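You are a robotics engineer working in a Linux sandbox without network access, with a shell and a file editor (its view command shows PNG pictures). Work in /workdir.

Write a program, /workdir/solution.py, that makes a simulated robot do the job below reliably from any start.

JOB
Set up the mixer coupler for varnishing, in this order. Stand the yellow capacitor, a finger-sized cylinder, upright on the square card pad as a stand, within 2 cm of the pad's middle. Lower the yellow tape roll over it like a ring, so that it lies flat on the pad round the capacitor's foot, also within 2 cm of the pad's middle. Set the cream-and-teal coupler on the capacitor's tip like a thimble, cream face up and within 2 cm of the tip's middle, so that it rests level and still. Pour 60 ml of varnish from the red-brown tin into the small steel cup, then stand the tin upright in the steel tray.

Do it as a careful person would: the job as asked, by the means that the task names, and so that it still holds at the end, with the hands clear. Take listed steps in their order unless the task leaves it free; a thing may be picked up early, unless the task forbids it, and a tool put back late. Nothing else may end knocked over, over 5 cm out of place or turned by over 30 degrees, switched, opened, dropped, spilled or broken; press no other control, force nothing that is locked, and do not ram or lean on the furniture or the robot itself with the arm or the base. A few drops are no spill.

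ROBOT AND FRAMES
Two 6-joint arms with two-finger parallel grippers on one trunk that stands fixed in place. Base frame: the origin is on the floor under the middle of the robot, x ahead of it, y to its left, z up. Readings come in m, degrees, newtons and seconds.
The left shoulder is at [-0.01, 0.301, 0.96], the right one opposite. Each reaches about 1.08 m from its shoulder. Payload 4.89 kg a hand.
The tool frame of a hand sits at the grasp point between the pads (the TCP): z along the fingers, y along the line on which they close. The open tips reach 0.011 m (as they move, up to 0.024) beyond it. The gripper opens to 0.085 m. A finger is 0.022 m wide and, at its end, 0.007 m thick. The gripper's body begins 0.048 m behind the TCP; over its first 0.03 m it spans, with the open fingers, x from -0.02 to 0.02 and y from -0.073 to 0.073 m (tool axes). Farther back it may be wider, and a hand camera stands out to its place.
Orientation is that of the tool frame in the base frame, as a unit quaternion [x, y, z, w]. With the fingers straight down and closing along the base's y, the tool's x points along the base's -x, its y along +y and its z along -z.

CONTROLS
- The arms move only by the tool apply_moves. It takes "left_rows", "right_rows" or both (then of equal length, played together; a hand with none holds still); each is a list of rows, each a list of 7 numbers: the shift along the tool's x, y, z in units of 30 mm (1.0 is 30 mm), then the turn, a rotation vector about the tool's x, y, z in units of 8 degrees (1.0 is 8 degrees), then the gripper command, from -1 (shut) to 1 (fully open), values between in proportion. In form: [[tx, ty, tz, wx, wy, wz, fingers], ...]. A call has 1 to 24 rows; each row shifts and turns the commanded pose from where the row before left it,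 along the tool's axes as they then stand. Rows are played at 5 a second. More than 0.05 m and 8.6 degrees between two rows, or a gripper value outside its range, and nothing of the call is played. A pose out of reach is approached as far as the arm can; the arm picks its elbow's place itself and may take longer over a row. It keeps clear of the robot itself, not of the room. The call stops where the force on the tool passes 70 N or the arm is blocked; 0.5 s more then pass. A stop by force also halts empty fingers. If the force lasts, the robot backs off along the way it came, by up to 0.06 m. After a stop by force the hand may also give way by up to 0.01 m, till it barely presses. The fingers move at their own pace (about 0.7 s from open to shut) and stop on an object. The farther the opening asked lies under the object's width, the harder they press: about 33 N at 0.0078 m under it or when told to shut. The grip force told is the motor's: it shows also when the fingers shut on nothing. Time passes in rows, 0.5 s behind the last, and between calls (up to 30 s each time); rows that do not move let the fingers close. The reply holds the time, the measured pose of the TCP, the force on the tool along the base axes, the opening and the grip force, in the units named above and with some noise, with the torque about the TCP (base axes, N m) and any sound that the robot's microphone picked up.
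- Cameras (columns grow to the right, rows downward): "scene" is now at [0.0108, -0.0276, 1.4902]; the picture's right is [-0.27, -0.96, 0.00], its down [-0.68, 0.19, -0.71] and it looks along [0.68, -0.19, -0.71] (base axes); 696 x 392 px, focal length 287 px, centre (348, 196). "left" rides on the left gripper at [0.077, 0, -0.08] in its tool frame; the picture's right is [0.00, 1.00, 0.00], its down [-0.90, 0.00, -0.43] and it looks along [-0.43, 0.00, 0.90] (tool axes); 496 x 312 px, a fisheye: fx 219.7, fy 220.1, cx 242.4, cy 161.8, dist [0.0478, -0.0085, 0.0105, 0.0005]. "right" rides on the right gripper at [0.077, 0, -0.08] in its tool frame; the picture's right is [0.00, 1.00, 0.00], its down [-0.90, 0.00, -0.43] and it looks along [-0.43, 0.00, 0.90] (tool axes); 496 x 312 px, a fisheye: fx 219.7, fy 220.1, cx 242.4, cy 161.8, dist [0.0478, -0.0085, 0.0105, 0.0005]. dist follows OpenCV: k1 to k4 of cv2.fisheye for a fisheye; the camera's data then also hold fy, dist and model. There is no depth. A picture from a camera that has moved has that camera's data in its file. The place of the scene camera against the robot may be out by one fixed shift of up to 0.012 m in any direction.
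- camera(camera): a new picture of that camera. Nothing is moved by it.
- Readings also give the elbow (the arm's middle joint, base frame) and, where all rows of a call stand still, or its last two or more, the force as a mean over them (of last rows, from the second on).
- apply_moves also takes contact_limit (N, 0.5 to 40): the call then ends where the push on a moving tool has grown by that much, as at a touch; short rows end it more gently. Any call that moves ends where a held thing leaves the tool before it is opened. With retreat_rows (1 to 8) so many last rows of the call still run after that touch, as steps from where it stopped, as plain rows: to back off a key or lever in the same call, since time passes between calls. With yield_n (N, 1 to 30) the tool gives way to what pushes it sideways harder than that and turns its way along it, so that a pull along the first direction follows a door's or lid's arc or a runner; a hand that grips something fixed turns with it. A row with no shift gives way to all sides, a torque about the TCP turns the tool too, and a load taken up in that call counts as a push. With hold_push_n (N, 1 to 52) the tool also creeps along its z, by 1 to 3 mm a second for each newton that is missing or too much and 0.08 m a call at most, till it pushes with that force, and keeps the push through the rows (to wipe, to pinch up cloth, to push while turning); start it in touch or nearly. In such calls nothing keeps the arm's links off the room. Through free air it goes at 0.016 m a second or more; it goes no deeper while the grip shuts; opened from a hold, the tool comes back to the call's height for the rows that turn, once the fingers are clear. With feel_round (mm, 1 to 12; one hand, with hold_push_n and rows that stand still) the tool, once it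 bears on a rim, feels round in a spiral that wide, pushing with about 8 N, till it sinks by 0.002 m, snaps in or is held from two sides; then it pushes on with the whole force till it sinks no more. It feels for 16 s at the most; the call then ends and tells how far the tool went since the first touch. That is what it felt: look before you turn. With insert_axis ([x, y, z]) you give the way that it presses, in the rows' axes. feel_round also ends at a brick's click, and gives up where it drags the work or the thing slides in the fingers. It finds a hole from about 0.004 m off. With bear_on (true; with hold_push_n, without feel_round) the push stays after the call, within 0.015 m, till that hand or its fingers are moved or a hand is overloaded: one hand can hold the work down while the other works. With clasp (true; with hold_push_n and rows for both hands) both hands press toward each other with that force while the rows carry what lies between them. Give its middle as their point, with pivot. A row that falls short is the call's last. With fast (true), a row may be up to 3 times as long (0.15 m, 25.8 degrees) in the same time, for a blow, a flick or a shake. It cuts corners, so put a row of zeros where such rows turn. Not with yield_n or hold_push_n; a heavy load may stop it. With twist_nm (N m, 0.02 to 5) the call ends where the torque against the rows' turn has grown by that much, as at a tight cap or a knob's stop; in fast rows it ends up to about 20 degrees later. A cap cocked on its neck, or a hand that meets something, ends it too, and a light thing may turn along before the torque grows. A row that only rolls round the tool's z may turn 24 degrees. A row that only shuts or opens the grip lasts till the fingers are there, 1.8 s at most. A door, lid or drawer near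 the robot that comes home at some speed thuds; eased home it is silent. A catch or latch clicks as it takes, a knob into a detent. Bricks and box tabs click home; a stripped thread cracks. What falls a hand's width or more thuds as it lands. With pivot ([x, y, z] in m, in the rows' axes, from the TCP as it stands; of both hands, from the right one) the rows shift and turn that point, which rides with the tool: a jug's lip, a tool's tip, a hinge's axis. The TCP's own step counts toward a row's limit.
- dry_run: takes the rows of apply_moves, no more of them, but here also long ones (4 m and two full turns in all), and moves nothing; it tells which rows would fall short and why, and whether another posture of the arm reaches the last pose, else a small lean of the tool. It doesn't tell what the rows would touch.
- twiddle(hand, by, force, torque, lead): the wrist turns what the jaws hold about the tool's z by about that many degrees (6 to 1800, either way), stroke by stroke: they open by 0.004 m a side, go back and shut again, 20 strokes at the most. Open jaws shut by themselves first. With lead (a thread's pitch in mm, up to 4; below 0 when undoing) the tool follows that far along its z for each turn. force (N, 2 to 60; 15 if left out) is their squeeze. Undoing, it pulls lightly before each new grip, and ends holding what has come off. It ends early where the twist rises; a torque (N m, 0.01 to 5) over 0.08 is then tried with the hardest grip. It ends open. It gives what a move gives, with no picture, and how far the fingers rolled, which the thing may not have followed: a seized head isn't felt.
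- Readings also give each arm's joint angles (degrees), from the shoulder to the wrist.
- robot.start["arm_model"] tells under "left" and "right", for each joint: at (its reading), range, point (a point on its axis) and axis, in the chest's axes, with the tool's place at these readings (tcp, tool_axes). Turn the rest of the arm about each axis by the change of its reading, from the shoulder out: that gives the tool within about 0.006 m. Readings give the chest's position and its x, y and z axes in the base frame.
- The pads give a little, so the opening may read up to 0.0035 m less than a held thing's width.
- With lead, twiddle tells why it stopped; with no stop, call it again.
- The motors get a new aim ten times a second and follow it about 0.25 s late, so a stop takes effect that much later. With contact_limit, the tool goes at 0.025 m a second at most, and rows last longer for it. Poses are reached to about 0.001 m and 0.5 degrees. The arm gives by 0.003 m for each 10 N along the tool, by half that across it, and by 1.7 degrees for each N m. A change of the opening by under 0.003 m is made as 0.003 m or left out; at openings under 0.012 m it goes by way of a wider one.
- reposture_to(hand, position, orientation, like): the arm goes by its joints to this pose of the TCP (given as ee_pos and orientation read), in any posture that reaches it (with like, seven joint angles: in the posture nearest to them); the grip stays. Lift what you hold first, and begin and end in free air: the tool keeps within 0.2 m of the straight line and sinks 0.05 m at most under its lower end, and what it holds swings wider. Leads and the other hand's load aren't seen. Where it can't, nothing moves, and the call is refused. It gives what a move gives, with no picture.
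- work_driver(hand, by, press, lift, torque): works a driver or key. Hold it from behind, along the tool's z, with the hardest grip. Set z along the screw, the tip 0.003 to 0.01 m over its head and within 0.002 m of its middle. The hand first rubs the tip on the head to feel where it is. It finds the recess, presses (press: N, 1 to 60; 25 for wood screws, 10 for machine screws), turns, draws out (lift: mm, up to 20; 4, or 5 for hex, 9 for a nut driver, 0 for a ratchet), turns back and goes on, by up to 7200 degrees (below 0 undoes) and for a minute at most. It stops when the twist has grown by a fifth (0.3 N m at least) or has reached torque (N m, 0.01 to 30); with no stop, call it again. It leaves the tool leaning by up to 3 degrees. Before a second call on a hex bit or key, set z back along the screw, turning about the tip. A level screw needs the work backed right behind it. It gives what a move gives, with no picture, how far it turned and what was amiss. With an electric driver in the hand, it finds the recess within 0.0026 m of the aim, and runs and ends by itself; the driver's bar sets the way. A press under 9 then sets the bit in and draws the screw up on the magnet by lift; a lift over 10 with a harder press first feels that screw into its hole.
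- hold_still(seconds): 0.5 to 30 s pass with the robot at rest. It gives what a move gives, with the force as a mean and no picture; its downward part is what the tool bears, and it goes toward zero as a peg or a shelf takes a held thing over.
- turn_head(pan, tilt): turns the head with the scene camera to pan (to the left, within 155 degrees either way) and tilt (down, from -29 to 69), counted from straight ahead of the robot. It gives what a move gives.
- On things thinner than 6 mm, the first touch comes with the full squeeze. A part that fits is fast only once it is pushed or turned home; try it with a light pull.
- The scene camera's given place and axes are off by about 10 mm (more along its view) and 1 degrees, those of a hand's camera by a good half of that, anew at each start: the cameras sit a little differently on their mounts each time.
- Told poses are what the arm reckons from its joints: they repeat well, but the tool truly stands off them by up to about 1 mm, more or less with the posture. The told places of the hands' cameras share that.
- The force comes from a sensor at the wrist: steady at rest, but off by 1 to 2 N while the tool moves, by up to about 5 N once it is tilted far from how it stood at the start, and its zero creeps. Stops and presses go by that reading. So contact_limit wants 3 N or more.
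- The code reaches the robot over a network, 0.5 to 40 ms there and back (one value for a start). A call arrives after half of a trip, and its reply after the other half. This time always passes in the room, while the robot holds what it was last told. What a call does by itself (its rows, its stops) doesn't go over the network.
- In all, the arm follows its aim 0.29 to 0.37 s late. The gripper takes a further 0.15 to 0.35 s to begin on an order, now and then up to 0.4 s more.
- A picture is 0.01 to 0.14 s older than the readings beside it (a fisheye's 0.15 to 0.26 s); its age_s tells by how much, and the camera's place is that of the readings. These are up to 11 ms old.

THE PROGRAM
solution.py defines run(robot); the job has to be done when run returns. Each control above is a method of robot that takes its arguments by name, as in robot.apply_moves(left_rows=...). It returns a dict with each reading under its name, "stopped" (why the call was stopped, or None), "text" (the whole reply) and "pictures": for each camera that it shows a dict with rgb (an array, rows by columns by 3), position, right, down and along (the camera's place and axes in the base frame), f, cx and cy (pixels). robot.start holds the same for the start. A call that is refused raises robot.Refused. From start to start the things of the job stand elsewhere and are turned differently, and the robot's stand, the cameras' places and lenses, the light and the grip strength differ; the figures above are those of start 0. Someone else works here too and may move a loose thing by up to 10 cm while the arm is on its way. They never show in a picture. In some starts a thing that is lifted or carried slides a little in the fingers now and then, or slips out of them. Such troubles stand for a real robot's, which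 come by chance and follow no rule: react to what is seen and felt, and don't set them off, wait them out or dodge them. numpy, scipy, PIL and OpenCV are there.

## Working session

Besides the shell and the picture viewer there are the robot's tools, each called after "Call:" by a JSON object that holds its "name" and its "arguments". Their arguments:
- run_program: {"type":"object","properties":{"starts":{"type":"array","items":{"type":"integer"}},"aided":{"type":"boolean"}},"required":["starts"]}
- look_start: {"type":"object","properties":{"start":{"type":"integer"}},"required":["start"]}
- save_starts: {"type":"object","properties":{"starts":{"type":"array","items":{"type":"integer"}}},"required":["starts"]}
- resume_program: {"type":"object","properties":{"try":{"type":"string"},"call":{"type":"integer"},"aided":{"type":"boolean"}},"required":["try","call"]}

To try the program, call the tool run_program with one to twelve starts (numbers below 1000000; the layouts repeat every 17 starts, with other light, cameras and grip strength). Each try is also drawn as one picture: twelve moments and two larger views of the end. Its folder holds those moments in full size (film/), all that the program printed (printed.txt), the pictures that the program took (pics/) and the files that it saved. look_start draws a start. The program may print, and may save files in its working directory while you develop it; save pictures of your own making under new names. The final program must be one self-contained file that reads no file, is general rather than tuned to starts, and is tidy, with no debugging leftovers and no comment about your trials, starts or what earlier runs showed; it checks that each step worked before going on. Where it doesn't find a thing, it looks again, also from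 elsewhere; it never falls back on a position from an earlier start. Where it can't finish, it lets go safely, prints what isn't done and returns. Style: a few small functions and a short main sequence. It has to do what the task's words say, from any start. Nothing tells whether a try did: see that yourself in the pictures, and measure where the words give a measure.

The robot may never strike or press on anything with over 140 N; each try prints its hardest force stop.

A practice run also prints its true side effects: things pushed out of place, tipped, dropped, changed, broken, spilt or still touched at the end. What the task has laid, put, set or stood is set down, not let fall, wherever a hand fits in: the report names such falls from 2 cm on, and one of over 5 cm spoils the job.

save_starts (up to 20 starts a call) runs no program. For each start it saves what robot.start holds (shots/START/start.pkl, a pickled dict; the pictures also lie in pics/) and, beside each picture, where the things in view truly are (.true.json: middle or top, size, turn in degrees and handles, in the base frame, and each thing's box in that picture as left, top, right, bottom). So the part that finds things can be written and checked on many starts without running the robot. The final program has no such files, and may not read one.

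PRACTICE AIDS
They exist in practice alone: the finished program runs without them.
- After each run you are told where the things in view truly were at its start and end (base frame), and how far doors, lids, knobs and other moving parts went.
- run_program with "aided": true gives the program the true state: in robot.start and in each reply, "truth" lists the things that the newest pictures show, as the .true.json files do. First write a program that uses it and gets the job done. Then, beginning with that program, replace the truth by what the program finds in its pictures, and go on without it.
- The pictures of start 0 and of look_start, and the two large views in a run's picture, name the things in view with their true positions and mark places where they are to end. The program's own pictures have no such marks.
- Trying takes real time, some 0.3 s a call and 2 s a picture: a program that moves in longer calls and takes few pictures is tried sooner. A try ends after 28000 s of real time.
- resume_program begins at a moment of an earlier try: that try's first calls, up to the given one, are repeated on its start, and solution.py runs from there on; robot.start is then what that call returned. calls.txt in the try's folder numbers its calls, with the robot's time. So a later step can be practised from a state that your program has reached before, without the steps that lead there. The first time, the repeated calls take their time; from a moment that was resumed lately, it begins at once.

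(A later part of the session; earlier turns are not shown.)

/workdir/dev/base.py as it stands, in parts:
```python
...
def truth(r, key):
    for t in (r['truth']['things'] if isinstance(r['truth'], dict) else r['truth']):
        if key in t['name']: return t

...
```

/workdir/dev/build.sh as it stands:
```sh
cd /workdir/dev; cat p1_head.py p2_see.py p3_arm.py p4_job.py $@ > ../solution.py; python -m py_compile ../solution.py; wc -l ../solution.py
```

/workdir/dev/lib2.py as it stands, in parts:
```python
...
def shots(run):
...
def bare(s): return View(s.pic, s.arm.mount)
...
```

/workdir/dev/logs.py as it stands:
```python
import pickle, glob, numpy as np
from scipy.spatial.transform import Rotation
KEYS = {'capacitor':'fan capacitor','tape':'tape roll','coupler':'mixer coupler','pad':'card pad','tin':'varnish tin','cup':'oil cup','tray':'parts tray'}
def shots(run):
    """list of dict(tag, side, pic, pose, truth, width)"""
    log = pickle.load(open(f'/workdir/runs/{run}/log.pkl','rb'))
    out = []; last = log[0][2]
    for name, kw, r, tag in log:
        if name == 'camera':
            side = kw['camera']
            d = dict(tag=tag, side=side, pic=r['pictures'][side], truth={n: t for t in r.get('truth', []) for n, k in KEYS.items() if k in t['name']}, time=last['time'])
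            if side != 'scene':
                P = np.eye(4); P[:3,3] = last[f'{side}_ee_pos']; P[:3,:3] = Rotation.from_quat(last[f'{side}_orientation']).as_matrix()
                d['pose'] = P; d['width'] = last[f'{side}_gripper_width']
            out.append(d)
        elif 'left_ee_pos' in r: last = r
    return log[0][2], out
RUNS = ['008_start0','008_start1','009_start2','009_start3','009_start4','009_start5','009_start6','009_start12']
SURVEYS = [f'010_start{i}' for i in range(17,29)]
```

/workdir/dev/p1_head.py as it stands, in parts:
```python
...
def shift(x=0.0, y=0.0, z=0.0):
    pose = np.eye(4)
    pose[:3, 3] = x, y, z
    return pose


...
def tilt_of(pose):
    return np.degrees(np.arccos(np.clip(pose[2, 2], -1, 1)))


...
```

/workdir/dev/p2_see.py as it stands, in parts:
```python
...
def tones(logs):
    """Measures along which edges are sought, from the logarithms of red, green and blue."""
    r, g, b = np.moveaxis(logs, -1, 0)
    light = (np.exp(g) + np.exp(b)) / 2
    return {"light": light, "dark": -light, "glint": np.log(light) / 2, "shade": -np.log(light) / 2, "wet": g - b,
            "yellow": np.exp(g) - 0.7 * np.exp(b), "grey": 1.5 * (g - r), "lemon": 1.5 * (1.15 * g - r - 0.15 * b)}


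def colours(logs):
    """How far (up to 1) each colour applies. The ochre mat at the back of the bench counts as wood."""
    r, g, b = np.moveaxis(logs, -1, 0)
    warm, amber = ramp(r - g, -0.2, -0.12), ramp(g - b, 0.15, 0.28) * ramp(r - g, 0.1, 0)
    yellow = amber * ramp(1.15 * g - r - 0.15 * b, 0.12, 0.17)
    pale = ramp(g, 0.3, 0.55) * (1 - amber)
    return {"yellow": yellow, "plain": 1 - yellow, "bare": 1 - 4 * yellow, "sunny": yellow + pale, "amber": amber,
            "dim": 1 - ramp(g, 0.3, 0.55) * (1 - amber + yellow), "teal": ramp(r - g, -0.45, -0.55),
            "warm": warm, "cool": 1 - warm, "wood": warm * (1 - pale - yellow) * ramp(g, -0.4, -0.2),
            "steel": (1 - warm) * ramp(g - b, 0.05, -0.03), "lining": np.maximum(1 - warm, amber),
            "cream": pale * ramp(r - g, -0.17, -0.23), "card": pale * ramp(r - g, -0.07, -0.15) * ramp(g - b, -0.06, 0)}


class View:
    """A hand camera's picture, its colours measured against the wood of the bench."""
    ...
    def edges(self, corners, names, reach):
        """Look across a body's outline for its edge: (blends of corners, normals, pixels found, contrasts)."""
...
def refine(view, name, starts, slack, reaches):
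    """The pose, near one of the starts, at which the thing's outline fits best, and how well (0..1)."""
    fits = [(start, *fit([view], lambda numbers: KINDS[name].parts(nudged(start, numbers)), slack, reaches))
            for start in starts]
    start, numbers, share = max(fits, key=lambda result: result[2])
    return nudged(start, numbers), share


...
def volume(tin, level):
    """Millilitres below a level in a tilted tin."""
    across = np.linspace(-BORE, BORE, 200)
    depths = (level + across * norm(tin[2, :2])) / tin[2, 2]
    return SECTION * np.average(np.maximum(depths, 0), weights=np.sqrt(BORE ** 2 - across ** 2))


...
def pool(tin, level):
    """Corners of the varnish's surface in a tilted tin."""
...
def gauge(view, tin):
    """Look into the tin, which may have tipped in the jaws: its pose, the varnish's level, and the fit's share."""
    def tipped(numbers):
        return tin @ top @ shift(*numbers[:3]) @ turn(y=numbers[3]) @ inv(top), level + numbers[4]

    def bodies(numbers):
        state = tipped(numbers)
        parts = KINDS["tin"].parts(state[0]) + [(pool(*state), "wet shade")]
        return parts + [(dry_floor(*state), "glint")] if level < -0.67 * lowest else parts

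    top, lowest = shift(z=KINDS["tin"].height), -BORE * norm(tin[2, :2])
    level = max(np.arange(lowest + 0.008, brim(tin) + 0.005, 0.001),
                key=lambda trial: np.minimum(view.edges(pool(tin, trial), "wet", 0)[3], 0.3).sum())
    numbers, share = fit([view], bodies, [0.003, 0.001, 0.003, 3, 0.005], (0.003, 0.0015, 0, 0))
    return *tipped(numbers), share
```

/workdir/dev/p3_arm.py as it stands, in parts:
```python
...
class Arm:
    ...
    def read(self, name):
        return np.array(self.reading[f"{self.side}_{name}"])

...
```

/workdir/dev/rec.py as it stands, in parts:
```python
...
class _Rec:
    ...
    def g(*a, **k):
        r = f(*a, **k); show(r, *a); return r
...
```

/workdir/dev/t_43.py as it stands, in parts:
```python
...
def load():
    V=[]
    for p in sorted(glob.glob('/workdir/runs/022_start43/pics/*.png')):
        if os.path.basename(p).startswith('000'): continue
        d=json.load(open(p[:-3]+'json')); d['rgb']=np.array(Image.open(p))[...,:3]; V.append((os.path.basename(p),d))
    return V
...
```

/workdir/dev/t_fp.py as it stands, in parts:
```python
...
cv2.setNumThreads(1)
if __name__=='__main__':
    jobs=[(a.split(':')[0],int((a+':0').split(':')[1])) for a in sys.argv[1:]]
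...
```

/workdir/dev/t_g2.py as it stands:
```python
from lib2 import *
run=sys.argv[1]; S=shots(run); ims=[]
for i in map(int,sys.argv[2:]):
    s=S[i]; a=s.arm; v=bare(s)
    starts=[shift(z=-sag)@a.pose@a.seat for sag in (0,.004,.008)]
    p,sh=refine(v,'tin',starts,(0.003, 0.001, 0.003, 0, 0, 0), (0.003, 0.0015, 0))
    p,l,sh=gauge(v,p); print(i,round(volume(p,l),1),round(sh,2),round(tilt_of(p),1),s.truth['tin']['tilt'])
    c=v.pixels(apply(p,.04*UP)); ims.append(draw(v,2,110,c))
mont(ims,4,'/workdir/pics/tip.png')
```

View /workdir/pics/tip.png

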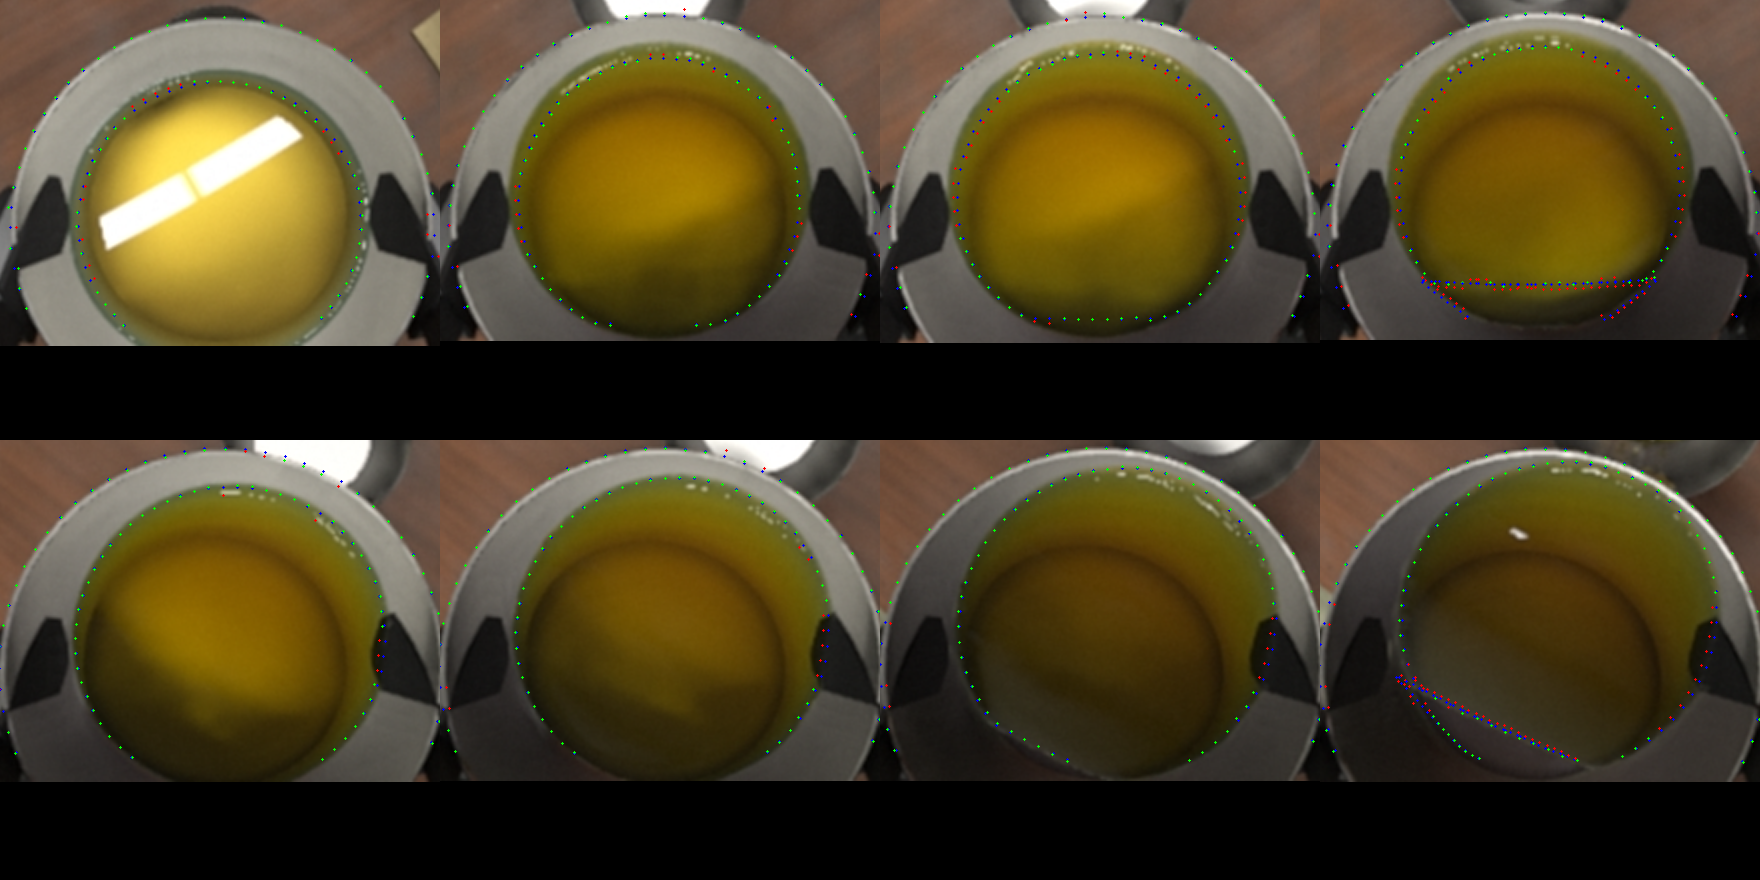

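```bash
cd /workdir/dev; cat > mk_g.py <<'E'
from lib2 import *
import re
out=[]
for p in sorted(glob.glob('/workdir/runs/02*/log.pkl'))+sorted(glob.glob('/workdir/runs/01[67]*/log.pkl')):
    run=p.split('/')[-2]; txt=open(p[:-7]+'out.txt').read()
    G={int(m[0]):tuple(map(float,m[1:])) for m in re.findall(r'(\d+) +\d+ gauge (\S+) room (\S+) share (\S+) tilt (\S+) keep (\S+)',txt)}
    keep=max([g[4] for g in G.values()],default=0)
    if not keep: continue
    for s in shots(run).values():
        if s.arm.held!='tin' or s.i not in G or (run=='023_start43' and s.i<290): continue
        a=s.arm; v=bare(s); g=G[s.i]
        pose,sh=refine(v,'tin',[shift(z=-sag)@a.pose@a.seat for sag in (0,.004,.008)],(0.003, 0.001, 0.003, 0, 0, 0), (0.003, 0.0015, 0))
        if s.truth['tin']['tilt']>20: want=keep+60 if not g[4] or g[0]>keep+57 else g[0]
        else: want=keep+60*(not g[4])
        out.append(dict(run=run,i=s.i,pic=s.pic,mount=a.mount,pose=pose,nom=a.pose@a.seat,want=want,tilt=s.truth['tin']['tilt'],logged=g,flow=g[4]>0 and g[0]<keep+57))
pickle.dump(out,open('/tmp/gauge.pkl','wb')); print(len(out))
E
python mk_g.py; cat > t_g3.py <<'E'
import lib2
from lib2 import *
from multiprocessing import Pool
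D=pickle.load(open('/tmp/gauge.pkl','rb'))
base=lib2.tones
def variant(k):
    def t(logs):
        d=base(logs); w=d['wet']
        d['wet']={'log':w,'cap.5':np.minimum(w,.5),'cap.8':np.minimum(w,.8),'ratio':-np.exp(-w),'ratio2':-np.exp(-2*w)/2,'tanh':.4*np.tanh(w/.4),'asis':w}[k]
        return d
    return t
def one(a):
    k,j=a; d=D[j]; lib2.tones=variant(k)
    p,l,sh=gauge(View(d['pic'],d['mount']),d['pose']); return volume(p,l)-d['want'],sh,tilt_of(p)-d['tilt']
cv2.setNumThreads(1)
if __name__=='__main__':
  with Pool(2) as P:
    for k in sys.argv[1:]:
        R=np.array(P.map(one,[(k,j) for j in range(len(D))])); line=k.ljust(7)
        for nm,m in (('pre',[d['tilt']>20 and not d['flow'] for d in D]),('flow',[d['tilt']>20 and d['flow'] for d in D]),('up',[d['tilt']<=20 for d in D])):
            e=R[m]; line+=f" | {nm} n{len(e)} med {np.median(e[:,0]):.1f} mad {np.median(abs(e[:,0]-np.median(e[:,0]))):.1f} >5:{(abs(e[:,0])>5).sum()} >12:{(abs(e[:,0])>12).sum()} sh {np.percentile(e[:,1],[0,5,50]).round(2)}"
        print(line,flush=True)
        print('   ',[(D[j]['run'][2:].replace('_start','/'),D[j]['i'],round(R[j,0])) for j in range(len(D)) if D[j]['tilt']>20 and abs(R[j,0])>5][:16])
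E
python t_g3.py log cap.5 cap.8 ratio ratio2 tanh
```

```text
1025
log     | pre n329 med -0.0 mad 0.9 >5:21 >12:9 sh [0.46 0.71 0.92] | flow n285 med 0.0 mad 0.0 >5:0 >12:0 sh [0.63 0.7  0.79] | up n411 med -30.0 mad 9.2 >5:379 >12:335 sh [0.31 0.73 0.88]
    [('1/32', 176, 19), ('1/38', 222, -5), ('1/39', 160, -8), ('3/43', 348, 7), ('6/54', 176, -6), ('6/58', 183, -44), ('6/58', 186, -39), ('6/58', 189, -49), ('6/58', 192, -52), ('6/58', 193, -51), ('6/58', 194, -48), ('6/60', 166, -12), ('6/63', 183, -5), ('6/64', 180, 16), ('6/29', 233, -7), ('6/29', 236, -6)]
cap.5   | pre n329 med 1.1 mad 1.6 >5:99 >12:5 sh [0.64 0.73 0.94] | flow n285 med 0.0 mad 0.1 >5:0 >12:0 sh [0.63 0.71 0.81] | up n411 med -28.9 mad 7.0 >5:379 >12:333 sh [0.33 0.73 0.89]
    [('1/29', 179, 8), ('1/29', 182, 8), ('1/29', 185, 8), ('1/29', 188, 7), ('1/31', 170, 9), ('1/31', 173, 6), ('1/32', 176, 19), ('1/33', 247, 11), ('1/33', 250, 11), ('1/34', 162, 10), ('1/34', 165, 10), ('1/34', 168, 8), ('1/35', 176, 7), ('1/36', 191, 9), ('1/36', 194, 8), ('1/36', 197, 7)]
cap.8   | pre n329 med 0.0 mad 1.0 >5:16 >12:6 sh [0.49 0.72 0.93] | flow n285 med 0.0 mad 0.0 >5:0 >12:0 sh [0.63 0.7  0.8 ] | up n411 med -30.0 mad 9.2 >5:379 >12:335 sh [0.31 0.73 0.88]
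    [('1/29', 188, 5), ('1/32', 176, 19), ('1/39', 160, -7), ('2/44', 187, 5), ('3/43', 348, 7), ('6/58', 192, -22), ('6/58', 193, -21), ('6/58', 194, -19), ('6/60', 166, -12), ('6/64', 180, 16), ('6/29', 233, -5), ('6/30', 171, 19), ('6/33', 167, 6), ('6/35', 177, -9), ('6/35', 180, 9), ('6/39', 163, -7)]
ratio   | pre n329 med 2.0 mad 1.4 >5:86 >12:4 sh [0.63 0.73 0.94] | flow n285 med 1.0 mad 0.2 >5:0 >12:0 sh [0.64 0.71 0.81] | up n411 med -12.7 mad 12.1 >5:349 >12:238 sh [0.32 0.73 0.88]
    [('1/29', 182, 7), ('1/29', 188, 7), ('1/31', 170, 8), ('1/32', 176, 19), ('1/33', 247, 7), ('1/33', 250, 8), ('1/34', 162, 7), ('1/34', 165, 6), ('1/35', 176, 8), ('1/36', 191, 6), ('1/36', 194, 7), ('1/36', 197, 5), ('1/36', 200, 6), ('1/37', 183, 8), ('1/38', 228, 5), ('1/40', 170, 5)]
ratio2  | pre n329 med 3.8 mad 2.2 >5:134 >12:33 sh [0.63 0.72 0.94] | flow n285 med 1.9 mad 0.4 >5:2 >12:0 sh [0.67 0.72 0.81] | up n411 med -1.2 mad 8.7 >5:301 >12:138 sh [0.31 0.74 0.87]
    [('1/29', 179, 10), ('1/29', 182, 11), ('1/29', 185, 10), ('1/29', 188, 9), ('1/29', 191, 6), ('1/29', 194, 6), ('1/31', 170, 13), ('1/31', 173, 10), ('1/31', 176, 11), ('1/32', 176, 19), ('1/33', 247, 13), ('1/33', 250, 14), ('1/33', 253, 6), ('1/34', 162, 13), ('1/34', 165, 12), ('1/34', 168, 6)]
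tanh    | pre n329 med 2.8 mad 2.2 >5:124 >12:33 sh [0.63 0.72 0.94] | flow n285 med 1.0 mad 0.3 >5:0 >12:0 sh [0.67 0.72 0.81] | up n411 med -12.3 mad 8.8 >5:351 >12:231 sh [0.31 0.74 0.89]
    [('1/29', 179, 11), ('1/29', 182, 12), ('1/29', 185, 11), ('1/29', 188, 9), ('1/29', 191, 6), ('1/29', 194, 5), ('1/30', 173, 8), ('1/31', 170, 12), ('1/31', 173, 10), ('1/31', 176, 11), ('1/32', 176, 19), ('1/33', 247, 13), ('1/33', 250, 14), ('1/33', 253, 5), ('1/34', 162, 13), ('1/34', 165, 12)]
```

```bash
cd /workdir/dev; cat > t_g3.py <<'E'
import lib2
from lib2 import *
from multiprocessing import Pool
D=[d for d in pickle.load(open('/tmp/gauge.pkl','rb')) if d['tilt']>20]
base=lib2.tones
F={'log':lambda w:w,'cap.5':lambda w:np.minimum(w,.5),'cap.65':lambda w:np.minimum(w,.65),'cap.8':lambda w:np.minimum(w,.8),'ratio':lambda w:-np.exp(-w),'tanh':lambda w:.4*np.tanh(w/.4)}
def variant(k):
    a,b=k.split('/')
    def t(logs):
        d=base(logs); d['wet']=F[a if sys._getframe(2).f_code.co_name=='<lambda>' else b](d['wet'])
        return d
    return t
def one(a):
    k,j=a; d=D[j]; lib2.tones=variant(k)
    p,l,sh=gauge(View(d['pic'],d['mount']),d['pose']); return volume(p,l)-d['want'],sh,tilt_of(p)-d['tilt']
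cv2.setNumThreads(1)
if __name__=='__main__':
  with Pool(2) as P:
    for k in sys.argv[1:]:
        R=np.array(P.map(one,[(k,j) for j in range(len(D))])); line=k.ljust(12)
        for nm,m in (('pre',[not d['flow'] for d in D]),('flow',[d['flow'] for d in D])):
            e=R[m]; line+=f" | {nm} med {np.median(e[:,0]):.1f} mad {np.median(abs(e[:,0]-np.median(e[:,0]))):.1f} >5:{(abs(e[:,0])>5).sum()} >12:{(abs(e[:,0])>12).sum()} sh {np.percentile(e[:,1],[0,5,50]).round(2)}"
        E=[]
        for run in sorted({d['run'] for d in D}):
            pre=[R[j,0] for j,d in enumerate(D) if d['run']==run and not d['flow']]; post=[R[j,0] for j,d in enumerate(D) if d['run']==run and d['flow']]
            if pre and post: E.append(np.median(pre[-3:])-post[-1])
        print(line,'| dose change',np.round(np.percentile(E,[0,10,50,90,100]),1),flush=True)
        print('   ',[(D[j]['run'][1:].replace('_start','/'),D[j]['i'],round(R[j,0])) for j in range(len(D)) if abs(R[j,0])>9 or D[j]['run']=='026_start58' and D[j]['i']<200][:16])
E
python t_g3.py log/log ratio/log tanh/log cap.5/log ratio/cap.8 tanh/cap.65 ratio/ratio
```

```text
log/log      | pre med -0.0 mad 0.9 >5:21 >12:9 sh [0.46 0.71 0.92] | flow med 0.0 mad 0.0 >5:0 >12:0 sh [0.63 0.7  0.79] | dose change [-1.4 -0.9 -0.   0.4  1.1]
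    [('21/32', 176, 19), ('26/58', 183, -44), ('26/58', 186, -39), ('26/58', 189, -49), ('26/58', 192, -52), ('26/58', 193, -51), ('26/58', 194, -48), ('26/60', 166, -12), ('26/64', 180, 16), ('16/30', 171, 19), ('16/35', 177, -9)]
ratio/log    | pre med -0.0 mad 0.9 >5:14 >12:4 sh [0.63 0.73 0.92] | flow med 0.0 mad 0.0 >5:0 >12:0 sh [0.63 0.7  0.8 ] | dose change [-1.4 -0.9 -0.   0.4  1.4]
    [('21/32', 176, 19), ('26/58', 183, 0), ('26/58', 186, -1), ('26/58', 189, -2), ('26/58', 192, 3), ('26/58', 193, 3), ('26/58', 194, 3), ('26/60', 166, -12), ('26/64', 180, 16), ('16/30', 171, 19), ('16/35', 177, 20)]
tanh/log     | pre med -0.0 mad 0.9 >5:15 >12:3 sh [0.63 0.73 0.92] | flow med 0.0 mad 0.0 >5:0 >12:0 sh [0.63 0.7  0.8 ] | dose change [-1.4 -0.9 -0.   0.4  1.4]
    [('21/32', 176, 19), ('26/58', 183, 0), ('26/58', 186, 0), ('26/58', 189, -2), ('26/58', 192, 3), ('26/58', 193, 3), ('26/58', 194, 3), ('26/60', 166, -12), ('26/64', 180, 16), ('16/30', 171, 19), ('16/35', 177, -9)]
cap.5/log    | pre med -0.0 mad 0.9 >5:15 >12:3 sh [0.63 0.73 0.92] | flow med 0.0 mad 0.0 >5:0 >12:0 sh [0.63 0.7  0.79] | dose change [-1.4 -0.9 -0.   0.4  1.4]
    [('21/32', 176, 19), ('26/58', 183, 0), ('26/58', 186, 0), ('26/58', 189, -2), ('26/58', 192, 3), ('26/58', 193, 3), ('26/58', 194, 3), ('26/60', 166, -12), ('26/64', 180, 16), ('16/30', 171, 19), ('16/35', 177, -9)]
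ratio/cap.8  | pre med 0.1 mad 1.0 >5:10 >12:4 sh [0.63 0.73 0.93] | flow med 0.0 mad 0.0 >5:0 >12:0 sh [0.63 0.7  0.8 ] | dose change [-1.4 -0.9 -0.   0.4  2.3]
    [('21/32', 176, 19), ('26/58', 183, 2), ('26/58', 186, 1), ('26/58', 189, 0), ('26/58', 192, 4), ('26/58', 193, 4), ('26/58', 194, 4), ('26/60', 166, -12), ('26/64', 180, 16), ('16/30', 171, 19), ('16/35', 177, 20)]
tanh/cap.65  | pre med 0.4 mad 1.3 >5:35 >12:3 sh [0.63 0.73 0.94] | flow med 0.0 mad 0.0 >5:0 >12:0 sh [0.63 0.71 0.8 ] | dose change [-1.4 -0.9 -0.   1.2  3.7]
    [('21/32', 176, 19), ('26/58', 183, 5), ('26/58', 186, 4), ('26/58', 189, 4), ('26/58', 192, 5), ('26/58', 193, 6), ('26/58', 194, 6), ('26/60', 166, -12), ('26/64', 180, 16), ('16/30', 171, 19), ('16/35', 177, -9)]
ratio/ratio  | pre med 2.0 mad 1.4 >5:86 >12:4 sh [0.63 0.73 0.94] | flow med 1.0 mad 0.2 >5:0 >12:0 sh [0.64 0.71 0.81] | dose change [-0.9 -0.4  0.6  2.3  4.6]
    [('21/32', 176, 19), ('22/52', 171, 9), ('23/43', 345, 10), ('23/43', 348, 12), ('26/58', 183, 7), ('26/58', 186, 7), ('26/58', 189, 6), ('26/58', 192, 8), ('26/58', 193, 9), ('26/58', 194, 9), ('26/60', 166, -10), ('26/64', 180, 16), ('16/30', 171, 19), ('16/31', 167, 12), ('16/33', 167, 10), ('16/35', 177, 20)]
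```

```bash
cd /workdir/dev; python - <<'E'
s=open('p2_see.py').read()
a=s.index('    return {"light": light, "dark"'); b=s.index("\n\ndef colours")
s=s[:a]+'''    return {"light": light, "dark": -light, "glint": np.log(light) / 2, "shade": -np.log(light) / 2,
            "yellow": np.exp(g) - 0.7 * np.exp(b), "lemon": 1.5 * (1.15 * g - r - 0.15 * b), "grey": 1.5 * (g - r),
            "wet": g - b, "damp": np.minimum(g - b, 0.5)}
'''+s[b:]
s=s.replace('view.edges(pool(tin, trial), "wet", 0)','view.edges(pool(tin, trial), "damp", 0)')
open('p2_see.py','w').write(s)
E
python t_g2.py 026_start58 183 186 192 246; cp p*.py bak3/; sh build.sh; sed -n '80,330p' ../solution.py
```

```text
183 153.3 0.91 26.1 26
186 153.7 0.91 30.5 29
192 156.8 0.94 34.7 35
246 153.6 0.9 26.7 26
1088 ../solution.py


# ---------------------------------------------------------------- the things

@dataclass
class Kind:
    """What a thing looks like and how it is held."""
    half: tuple         # radius, or half length and half width
    height: float
    turns: range        # turns about its axis from which to try its outline
    zones: list         # (share of its height, from and to counted outward from its edge, colour, least share)
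    edges: list         # (corners of a convex part, the tone that is high inside it)
    hold: tuple = None  # the grip point's height on the thing and its z in the tool frame
    sides: range = range(0, 360, 10)  # from which it can be gripped

    def outside(self, points):
        """How far points in the thing's frame lie outside its edge, seen from above."""
        if len(self.half) == 1:
            return norm(points[..., :2], axis=-1) - self.half[0]
        return (abs(points[..., :2]) - self.half).max(-1)

    def parts(self, pose):
        return [(apply(pose, corners), tone) for corners, tone in self.edges]

    def balls(self, pose):
        """Balls (x, y, z, radius) that cover it."""
        middles = apply(pose, drum(max(self.half) - 0.009, 0.009, self.height - 0.009, 8))
        return np.column_stack([middles, np.full(len(middles), 0.012)])


KINDS = {
    "coupler": Kind((0.024,), 0.026, range(0, 45, 15),
                    [(1, -1, -0.019, "dim", 0.7), (1, -0.012, -0.002, "cream", 1), (1, 0.005, 0.013, "dim", 1)],
                    [(drum(0.0268, 0.023, 0.026, 8), "light"), (ring(0.0086, 0.026), "dark")],
                    (0.023, 0.009), range(0, 360, 45)),
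    "pad": Kind((0.041, 0.04), 0.003, range(0, 360, 15),
                [(1, -0.012, -0.003, "card", 1), (1, 0.004, 0.012, "wood", 1)],
                [(np.array([[-40, 41, 3], [42, 39.5, 3], [43, -33.5, 3], [-46.5, -38, 3]]) / 1000, "light")]),
    "tray": Kind((0.08, 0.11), 0.035, range(-5, 6, 10), [(1, -1, -0.005, "steel", 1), (1, 0.008, 0.025, "warm", 0.7)],
                 [(oblong(0.16, 0.22, 0.035), "grey shade")]),
    "tape": Kind((0.026,), 0.018, range(1),
                 [(1, -1, -0.012, "plain", 1), (1, -0.007, -0.001, "sunny", 0.8), (0.5, -0.007, 0, "yellow", 0.4),
                  (1, 0.004, 0.012, "dim", 1)],
                 [(drum(0.0261, 0, 0.018), "yellow lemon"), (ring(0.0173, 0.018), "dark")], (0.0125, 0.015)),
    "capacitor": Kind((0.0133,), 0.052, range(1),
                      [(1, -1, -0.003, "sunny", 1), (0.5, -1, -0.003, "yellow", 1), (0, -1, -0.003, "yellow", 0.9),
                       (0, 0.003, 0.012, "plain", 0.8)], [(drum(0.0133, 0, 0.0515), "yellow lemon")], (0.036, 0.008)),
    "tin": Kind((0.0415,), 0.065, range(1),
                [(1, -1, -0.005, "amber", 0.25), (1, -0.012, -0.002, "steel", 0.35), (1, -0.012, -0.002, "lining", 1),
                 (1, 0.004, 0.012, "warm", 1)], [(drum(0.0427, 0.06, 0.065), "grey glint shade")], (0.043, 0.0)),
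    "cup": Kind((0.031,), 0.045, range(1),
                [(1, -1, -0.003, "lining", 1), (1, -0.009, -0.002, "cool", 0.8), (1, 0.005, 0.014, "warm", 0.9),
                 (0, 0.008, 0.02, "wood", 0.6)],
                [(ring(0.031, 0.045), "grey glint shade")]),
}
THINGS = list(KINDS)

# Things that have fallen over. The x of one that lies on its side points to its top.
ASLANT = apply(shift(-0.014, 0, 0.02) @ turn(y=81), np.vstack([drum(0.0268, 0.022, 0.026, 8), ring(0.0205, 0)]))
FALLEN = {
    "flipped coupler": Kind((0.021,), 0.026, range(1), [(1, -1, -0.004, "teal", 1), (1, 0.012, 0.02, "warm", 0.7)],
                            [(drum(0.0205, 0.004, 0.026), "grey")], (0.019, 0.012)),
    "lying coupler": Kind((0.014, 0.023), 0.048, range(0, 360, 30),
                          [(0.5, -1, -0.002, "cool", 0.9), (0.5, -1, 0, "teal", 0.25), (0.5, 0.01, 0.02, "warm", 0.6)],
                          [(ASLANT, "grey"), (ASLANT[:16], "light")], (0.022, 0.009), range(-15, 16, 15)),
    "lying capacitor": Kind((0.026, 0.0133), 0.0266, range(-5, 6, 10),
                            [(0.5, -1, -0.003, "yellow", 1), (0.5, 0.006, 0.016, "bare", 1)],
                            [(apply(shift(-0.026, 0, 0.0133) @ turn(y=90), drum(0.0133, 0, 0.052)), "yellow lemon")],
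                            (0.017, 0.012), range(-15, 16, 15)),
}
KINDS.update(FALLEN)
BORE, FLOOR = 0.0405, 0.0025  # the tin's inner radius and the height of its floor
SECTION = 5620  # the millilitres that it takes per metre of depth


# ---------------------------------------------------------------- seeing

def ramp(values, low, high):
    return np.clip((values - low) / (high - low), 0, 1)


def top_of(values):
    return np.unravel_index(values.argmax(), values.shape)


def sample(image, pixels):
    pixels = pixels.astype(np.float32)
    return cv2.remap(image, pixels[..., 0], pixels[..., 1], cv2.INTER_LINEAR)


def tones(logs):
    """Measures along which edges are sought, from the logarithms of red, green and blue."""
    r, g, b = np.moveaxis(logs, -1, 0)
    light = (np.exp(g) + np.exp(b)) / 2
    return {"light": light, "dark": -light, "glint": np.log(light) / 2, "shade": -np.log(light) / 2,
            "yellow": np.exp(g) - 0.7 * np.exp(b), "lemon": 1.5 * (1.15 * g - r - 0.15 * b), "grey": 1.5 * (g - r),
            "wet": g - b, "damp": np.minimum(g - b, 0.5)}


def colours(logs):
    """How far (up to 1) each colour applies. The ochre mat at the back of the bench counts as wood."""
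    r, g, b = np.moveaxis(logs, -1, 0)
    warm, amber = ramp(r - g, -0.2, -0.12), ramp(g - b, 0.15, 0.28) * ramp(r - g, 0.1, 0)
    yellow = amber * ramp(1.15 * g - r - 0.15 * b, 0.12, 0.17)
    pale = ramp(g, 0.3, 0.55) * (1 - amber)
    return {"yellow": yellow, "plain": 1 - yellow, "bare": 1 - 4 * yellow, "sunny": yellow + pale, "amber": amber,
            "dim": 1 - ramp(g, 0.3, 0.55) * (1 - amber + yellow), "teal": ramp(r - g, -0.45, -0.55),
            "warm": warm, "cool": 1 - warm, "wood": warm * (1 - pale - yellow) * ramp(g, -0.4, -0.2),
            "steel": (1 - warm) * ramp(g - b, 0.05, -0.03), "lining": np.maximum(1 - warm, amber),
            "cream": pale * ramp(r - g, -0.17, -0.23), "card": pale * ramp(r - g, -0.07, -0.15) * ramp(g - b, -0.06, 0)}


class View:
    """A hand camera's picture, its colours measured against the wood of the bench."""

    def __init__(self, picture, mount):
        self.picture, self.mount, self.calibrated = picture, mount, not np.array_equal(mount, np.eye(4))
        self.told = shift(*picture["position"])
        self.told[:3, :3] = np.column_stack([picture["right"], picture["down"], picture["along"]])
        logs = np.log(cv2.GaussianBlur(picture["rgb"].astype(np.float32), (0, 0), 0.6) + 6)
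        r, g, b = logs.transpose(2, 0, 1)
        wood = (abs(r - g - 0.34) < 0.16) & (abs(g - b - 0.21) < 0.19) & (g > 3.7)
        self.logs = logs - np.median(logs[wood if wood.any() else g > 0], axis=0)
        rows, columns = np.indices(g.shape)
        self.clear = np.float32((np.hypot(columns - picture["cx"], rows - picture["cy"]) < 240) & (rows < len(g) - 10))

    @property
    def camera(self):
        return self.told @ self.mount

    def pixels(self, points):
        """Where points of the base frame lie in the picture."""
        x, y, z = np.moveaxis(apply(inv(self.camera), points), -1, 0)
        off = np.hypot(x, y) + 1e-9
        angle = np.arctan2(off, z)
        bend = angle * np.polyval([*self.picture["dist"][::-1], 1], angle ** 2) / off
        return np.stack([self.picture["cx"] + self.picture["f"] * x * bend,
                         self.picture["cy"] + self.picture["fy"] * y * bend], -1)

    def shows(self, points):
        """The share of the points that nothing of the hand hides."""
        return float(sample(self.clear, self.pixels(points)[None]).mean())

    def share(self, colour, points):
        return float(colours(sample(self.logs, self.pixels(points)[None]))[colour].mean())

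    def outline(self, corners, count=64):
        """Evenly spaced points round a convex body as the camera sees it, each as a blend of its corners."""
        seen = apply(inv(self.camera), corners)
        order = cv2.convexHull(np.float32(seen[:, :2] / np.maximum(seen[:, 2:], 1e-3)), returnPoints=False).ravel()
        order = np.append(order, order[0])
        rays = seen[order] / norm(seen[order], axis=1)[:, None]
        way = np.append(0, np.cumsum(norm(np.diff(rays, axis=0), axis=1)))
        stops = (np.arange(count) + 0.5) / count * way[-1]
        return np.column_stack([np.interp(stops, way, order == corner) for corner in range(len(corners))])

    def hide(self, corners):
        cv2.fillPoly(self.clear, [np.int32(self.pixels(self.outline(corners) @ corners).round())], 0)

    def edges(self, corners, names, reach):
        """Look across a body's outline for its edge: (blends of corners, normals, pixels found, contrasts)."""
        blends = self.outline(corners)
        pixels = self.pixels(blends @ corners)
        scale = self.picture["f"] / norm(corners.mean(0) - self.camera[:3, 3])
        reach = max(2.0, max(reach, 0.0012) * scale)
        along = np.roll(pixels, -1, 0) - np.roll(pixels, 1, 0)
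        normals = along[:, ::-1] * [1, -1] / (norm(along, axis=1)[:, None] + 1e-9)
        steps = np.arange(-reach - 2, reach + 2.1, 0.25)
        lines = tones(sample(self.logs, pixels[:, None] + steps[:, None] * normals[:, None]))
        profiles = np.array([cv2.GaussianBlur(lines[name], (7, 3), 0) for name in names.split()])
        drops, steps = (profiles[..., :-12] - profiles[..., 12:]).max(0), steps[7:-7]
        before, drop, after = drops[:, :-2], drops[:, 1:-1], drops[:, 2:]
        peaks = np.maximum(drop, 0) * (drop >= before) * (drop > after)
        best = np.arange(len(pixels)), (peaks * np.exp(-0.5 * (steps / reach) ** 2)).argmax(1)
        fine = np.clip((after - before)[best] / (2 * (2 * drop - before - after)[best] + 1e-9), -1, 1)
        found = pixels + (steps[best[1]] + 0.25 * fine)[:, None] * normals
        shown = sample(self.clear, pixels[None])[0] > 0.5
        return blends[shown], normals[shown] / max(1.0, 0.0008 * scale), found[shown], peaks[best][shown]

    def likeness(self, kind, grid, yaws):
        """For each turn and each place of a grid: how much it looks like the kind, and how well it is seen (0..1)."""
        def mean(image, zone):
            return cv2.filter2D(image, -1, np.float32(zone / zone.sum()), borderType=cv2.BORDER_CONSTANT)

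        cell = norm(grid[1, 0] - grid[0, 0])
        cells = int((norm(kind.half) + 0.025) / cell)
        near = np.dstack([*(np.indices((2 * cells + 1,) * 2) - cells) * cell, np.zeros((2 * cells + 1,) * 2)])
        outsides = [kind.outside(apply(turn(z=-yaw), near)) for yaw in yaws]
        layers = {share: self.pixels(grid + share * kind.height * UP) for share in {zone[0] for zone in kind.zones}}
        likes, masks = 1, colours(self.logs)
        for share, low, high, colour, least in kind.zones:
            clear, coloured = [sample(image, layers[share]) for image in (self.clear, self.clear * masks[colour])]
            zones = [(low <= outside) & (outside <= high) for outside in outsides]
            shares = np.array([mean(coloured, zone) / np.maximum(mean(clear, zone), 0.3) for zone in zones])
            likes = likes * ramp(shares, 0.3 * least, least)
        steepness = ((self.camera[2, 3] - grid[..., 2]) / norm(self.camera[:3, 3] - grid, axis=-1)) ** 4
        return likes, steepness * ramp(mean(sample(self.clear, layers[max(layers)]), outsides[0] < 0.01), 0.4, 0.9)


def fit(views, bodies, slack, reaches=(0.006, 0.003, 0, 0)):
    """Fit outlines to the edges in the views. bodies(numbers) lists (corners, tone); slack is each number's scale.

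    Returns the numbers and the share of the outlines along which an edge was found.
    """
    def misses(scaled):
        parts = bodies(scaled * slack)
        return np.concatenate([((view.pixels(blends @ parts[part][0]) - found) * normals).sum(1)
                               for view, part, blends, normals, found, _ in marks])

    scaled, slack = np.zeros(len(slack)), np.array(slack)
    for reach in reaches:
        parts = bodies(scaled * slack)
        marks = [(view, part, *view.edges(*parts[part], reach)) for view in views for part in range(len(parts))]
        trust = ramp(np.concatenate([mark[-1] for mark in marks]), 0.03, 0.15)
        if len(trust) < 24 * len(views):
            return scaled * slack, 0.0
        scaled = least_squares(lambda trial: np.append(misses(trial) * trust, trial), scaled,
                               loss="cauchy", f_scale=0.5 + 250 * reach, xtol=1e-3, ftol=1e-4).x
    return scaled * slack, float(np.mean(trust * (abs(misses(scaled)) < 1)))


def refine(view, name, starts, slack, reaches):
    """The pose, near one of the starts, at which the thing's outline fits best, and how well (0..1)."""
    fits = [(start, *fit([view], lambda numbers: KINDS[name].parts(nudged(start, numbers)), slack, reaches))
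            for start in starts]
    start, numbers, share = max(fits, key=lambda result: result[2])
    return nudged(start, numbers), share


def settle(view, name, starts):
    """Refine the place of a thing that stands at a known height, though the camera may show it too near or too far."""
    kind = KINDS[name]
    slack = (0.01, 0.01, 0.001 if view.calibrated else 0.008, 0, 0, 20 * (len(kind.turns) > 1))
    pose, share = refine(view, name, starts, slack, (0.006, 0.003, 0, 0))
    ray = apply(pose, kind.height * UP) - view.camera[:3, 3]
    return shift(*ray * (starts[0] - pose)[2, 3] / ray[2]) @ pose, share


def locate(views, name, middle, reach, taken=()):
    """Search round a middle for the thing, by its colours and then its outline: (pose, sureness 0..1).

    It is not sought where other things stand; taken lists these as (kind, pose).
    """
    kind = KINDS[name]
    cell, rim = max(0.002, kind.half[0] / 14), norm(kind.half) + 0.025
    xs, ys = [np.arange(-far - rim, far + rim, cell) for far in reach]
    grid = np.stack(np.meshgrid(xs, ys, [0], indexing="ij"), -1)[:, :, 0] + middle
    yaws = range(0, 180, 15) if len(kind.half) > 1 else [0]
    scores, (likes, weights) = 0, np.zeros((2, len(views), len(xs), len(ys)), np.float32)
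    for index, view in enumerate(views):
        like, weights[index] = view.likeness(kind, grid, yaws)
```

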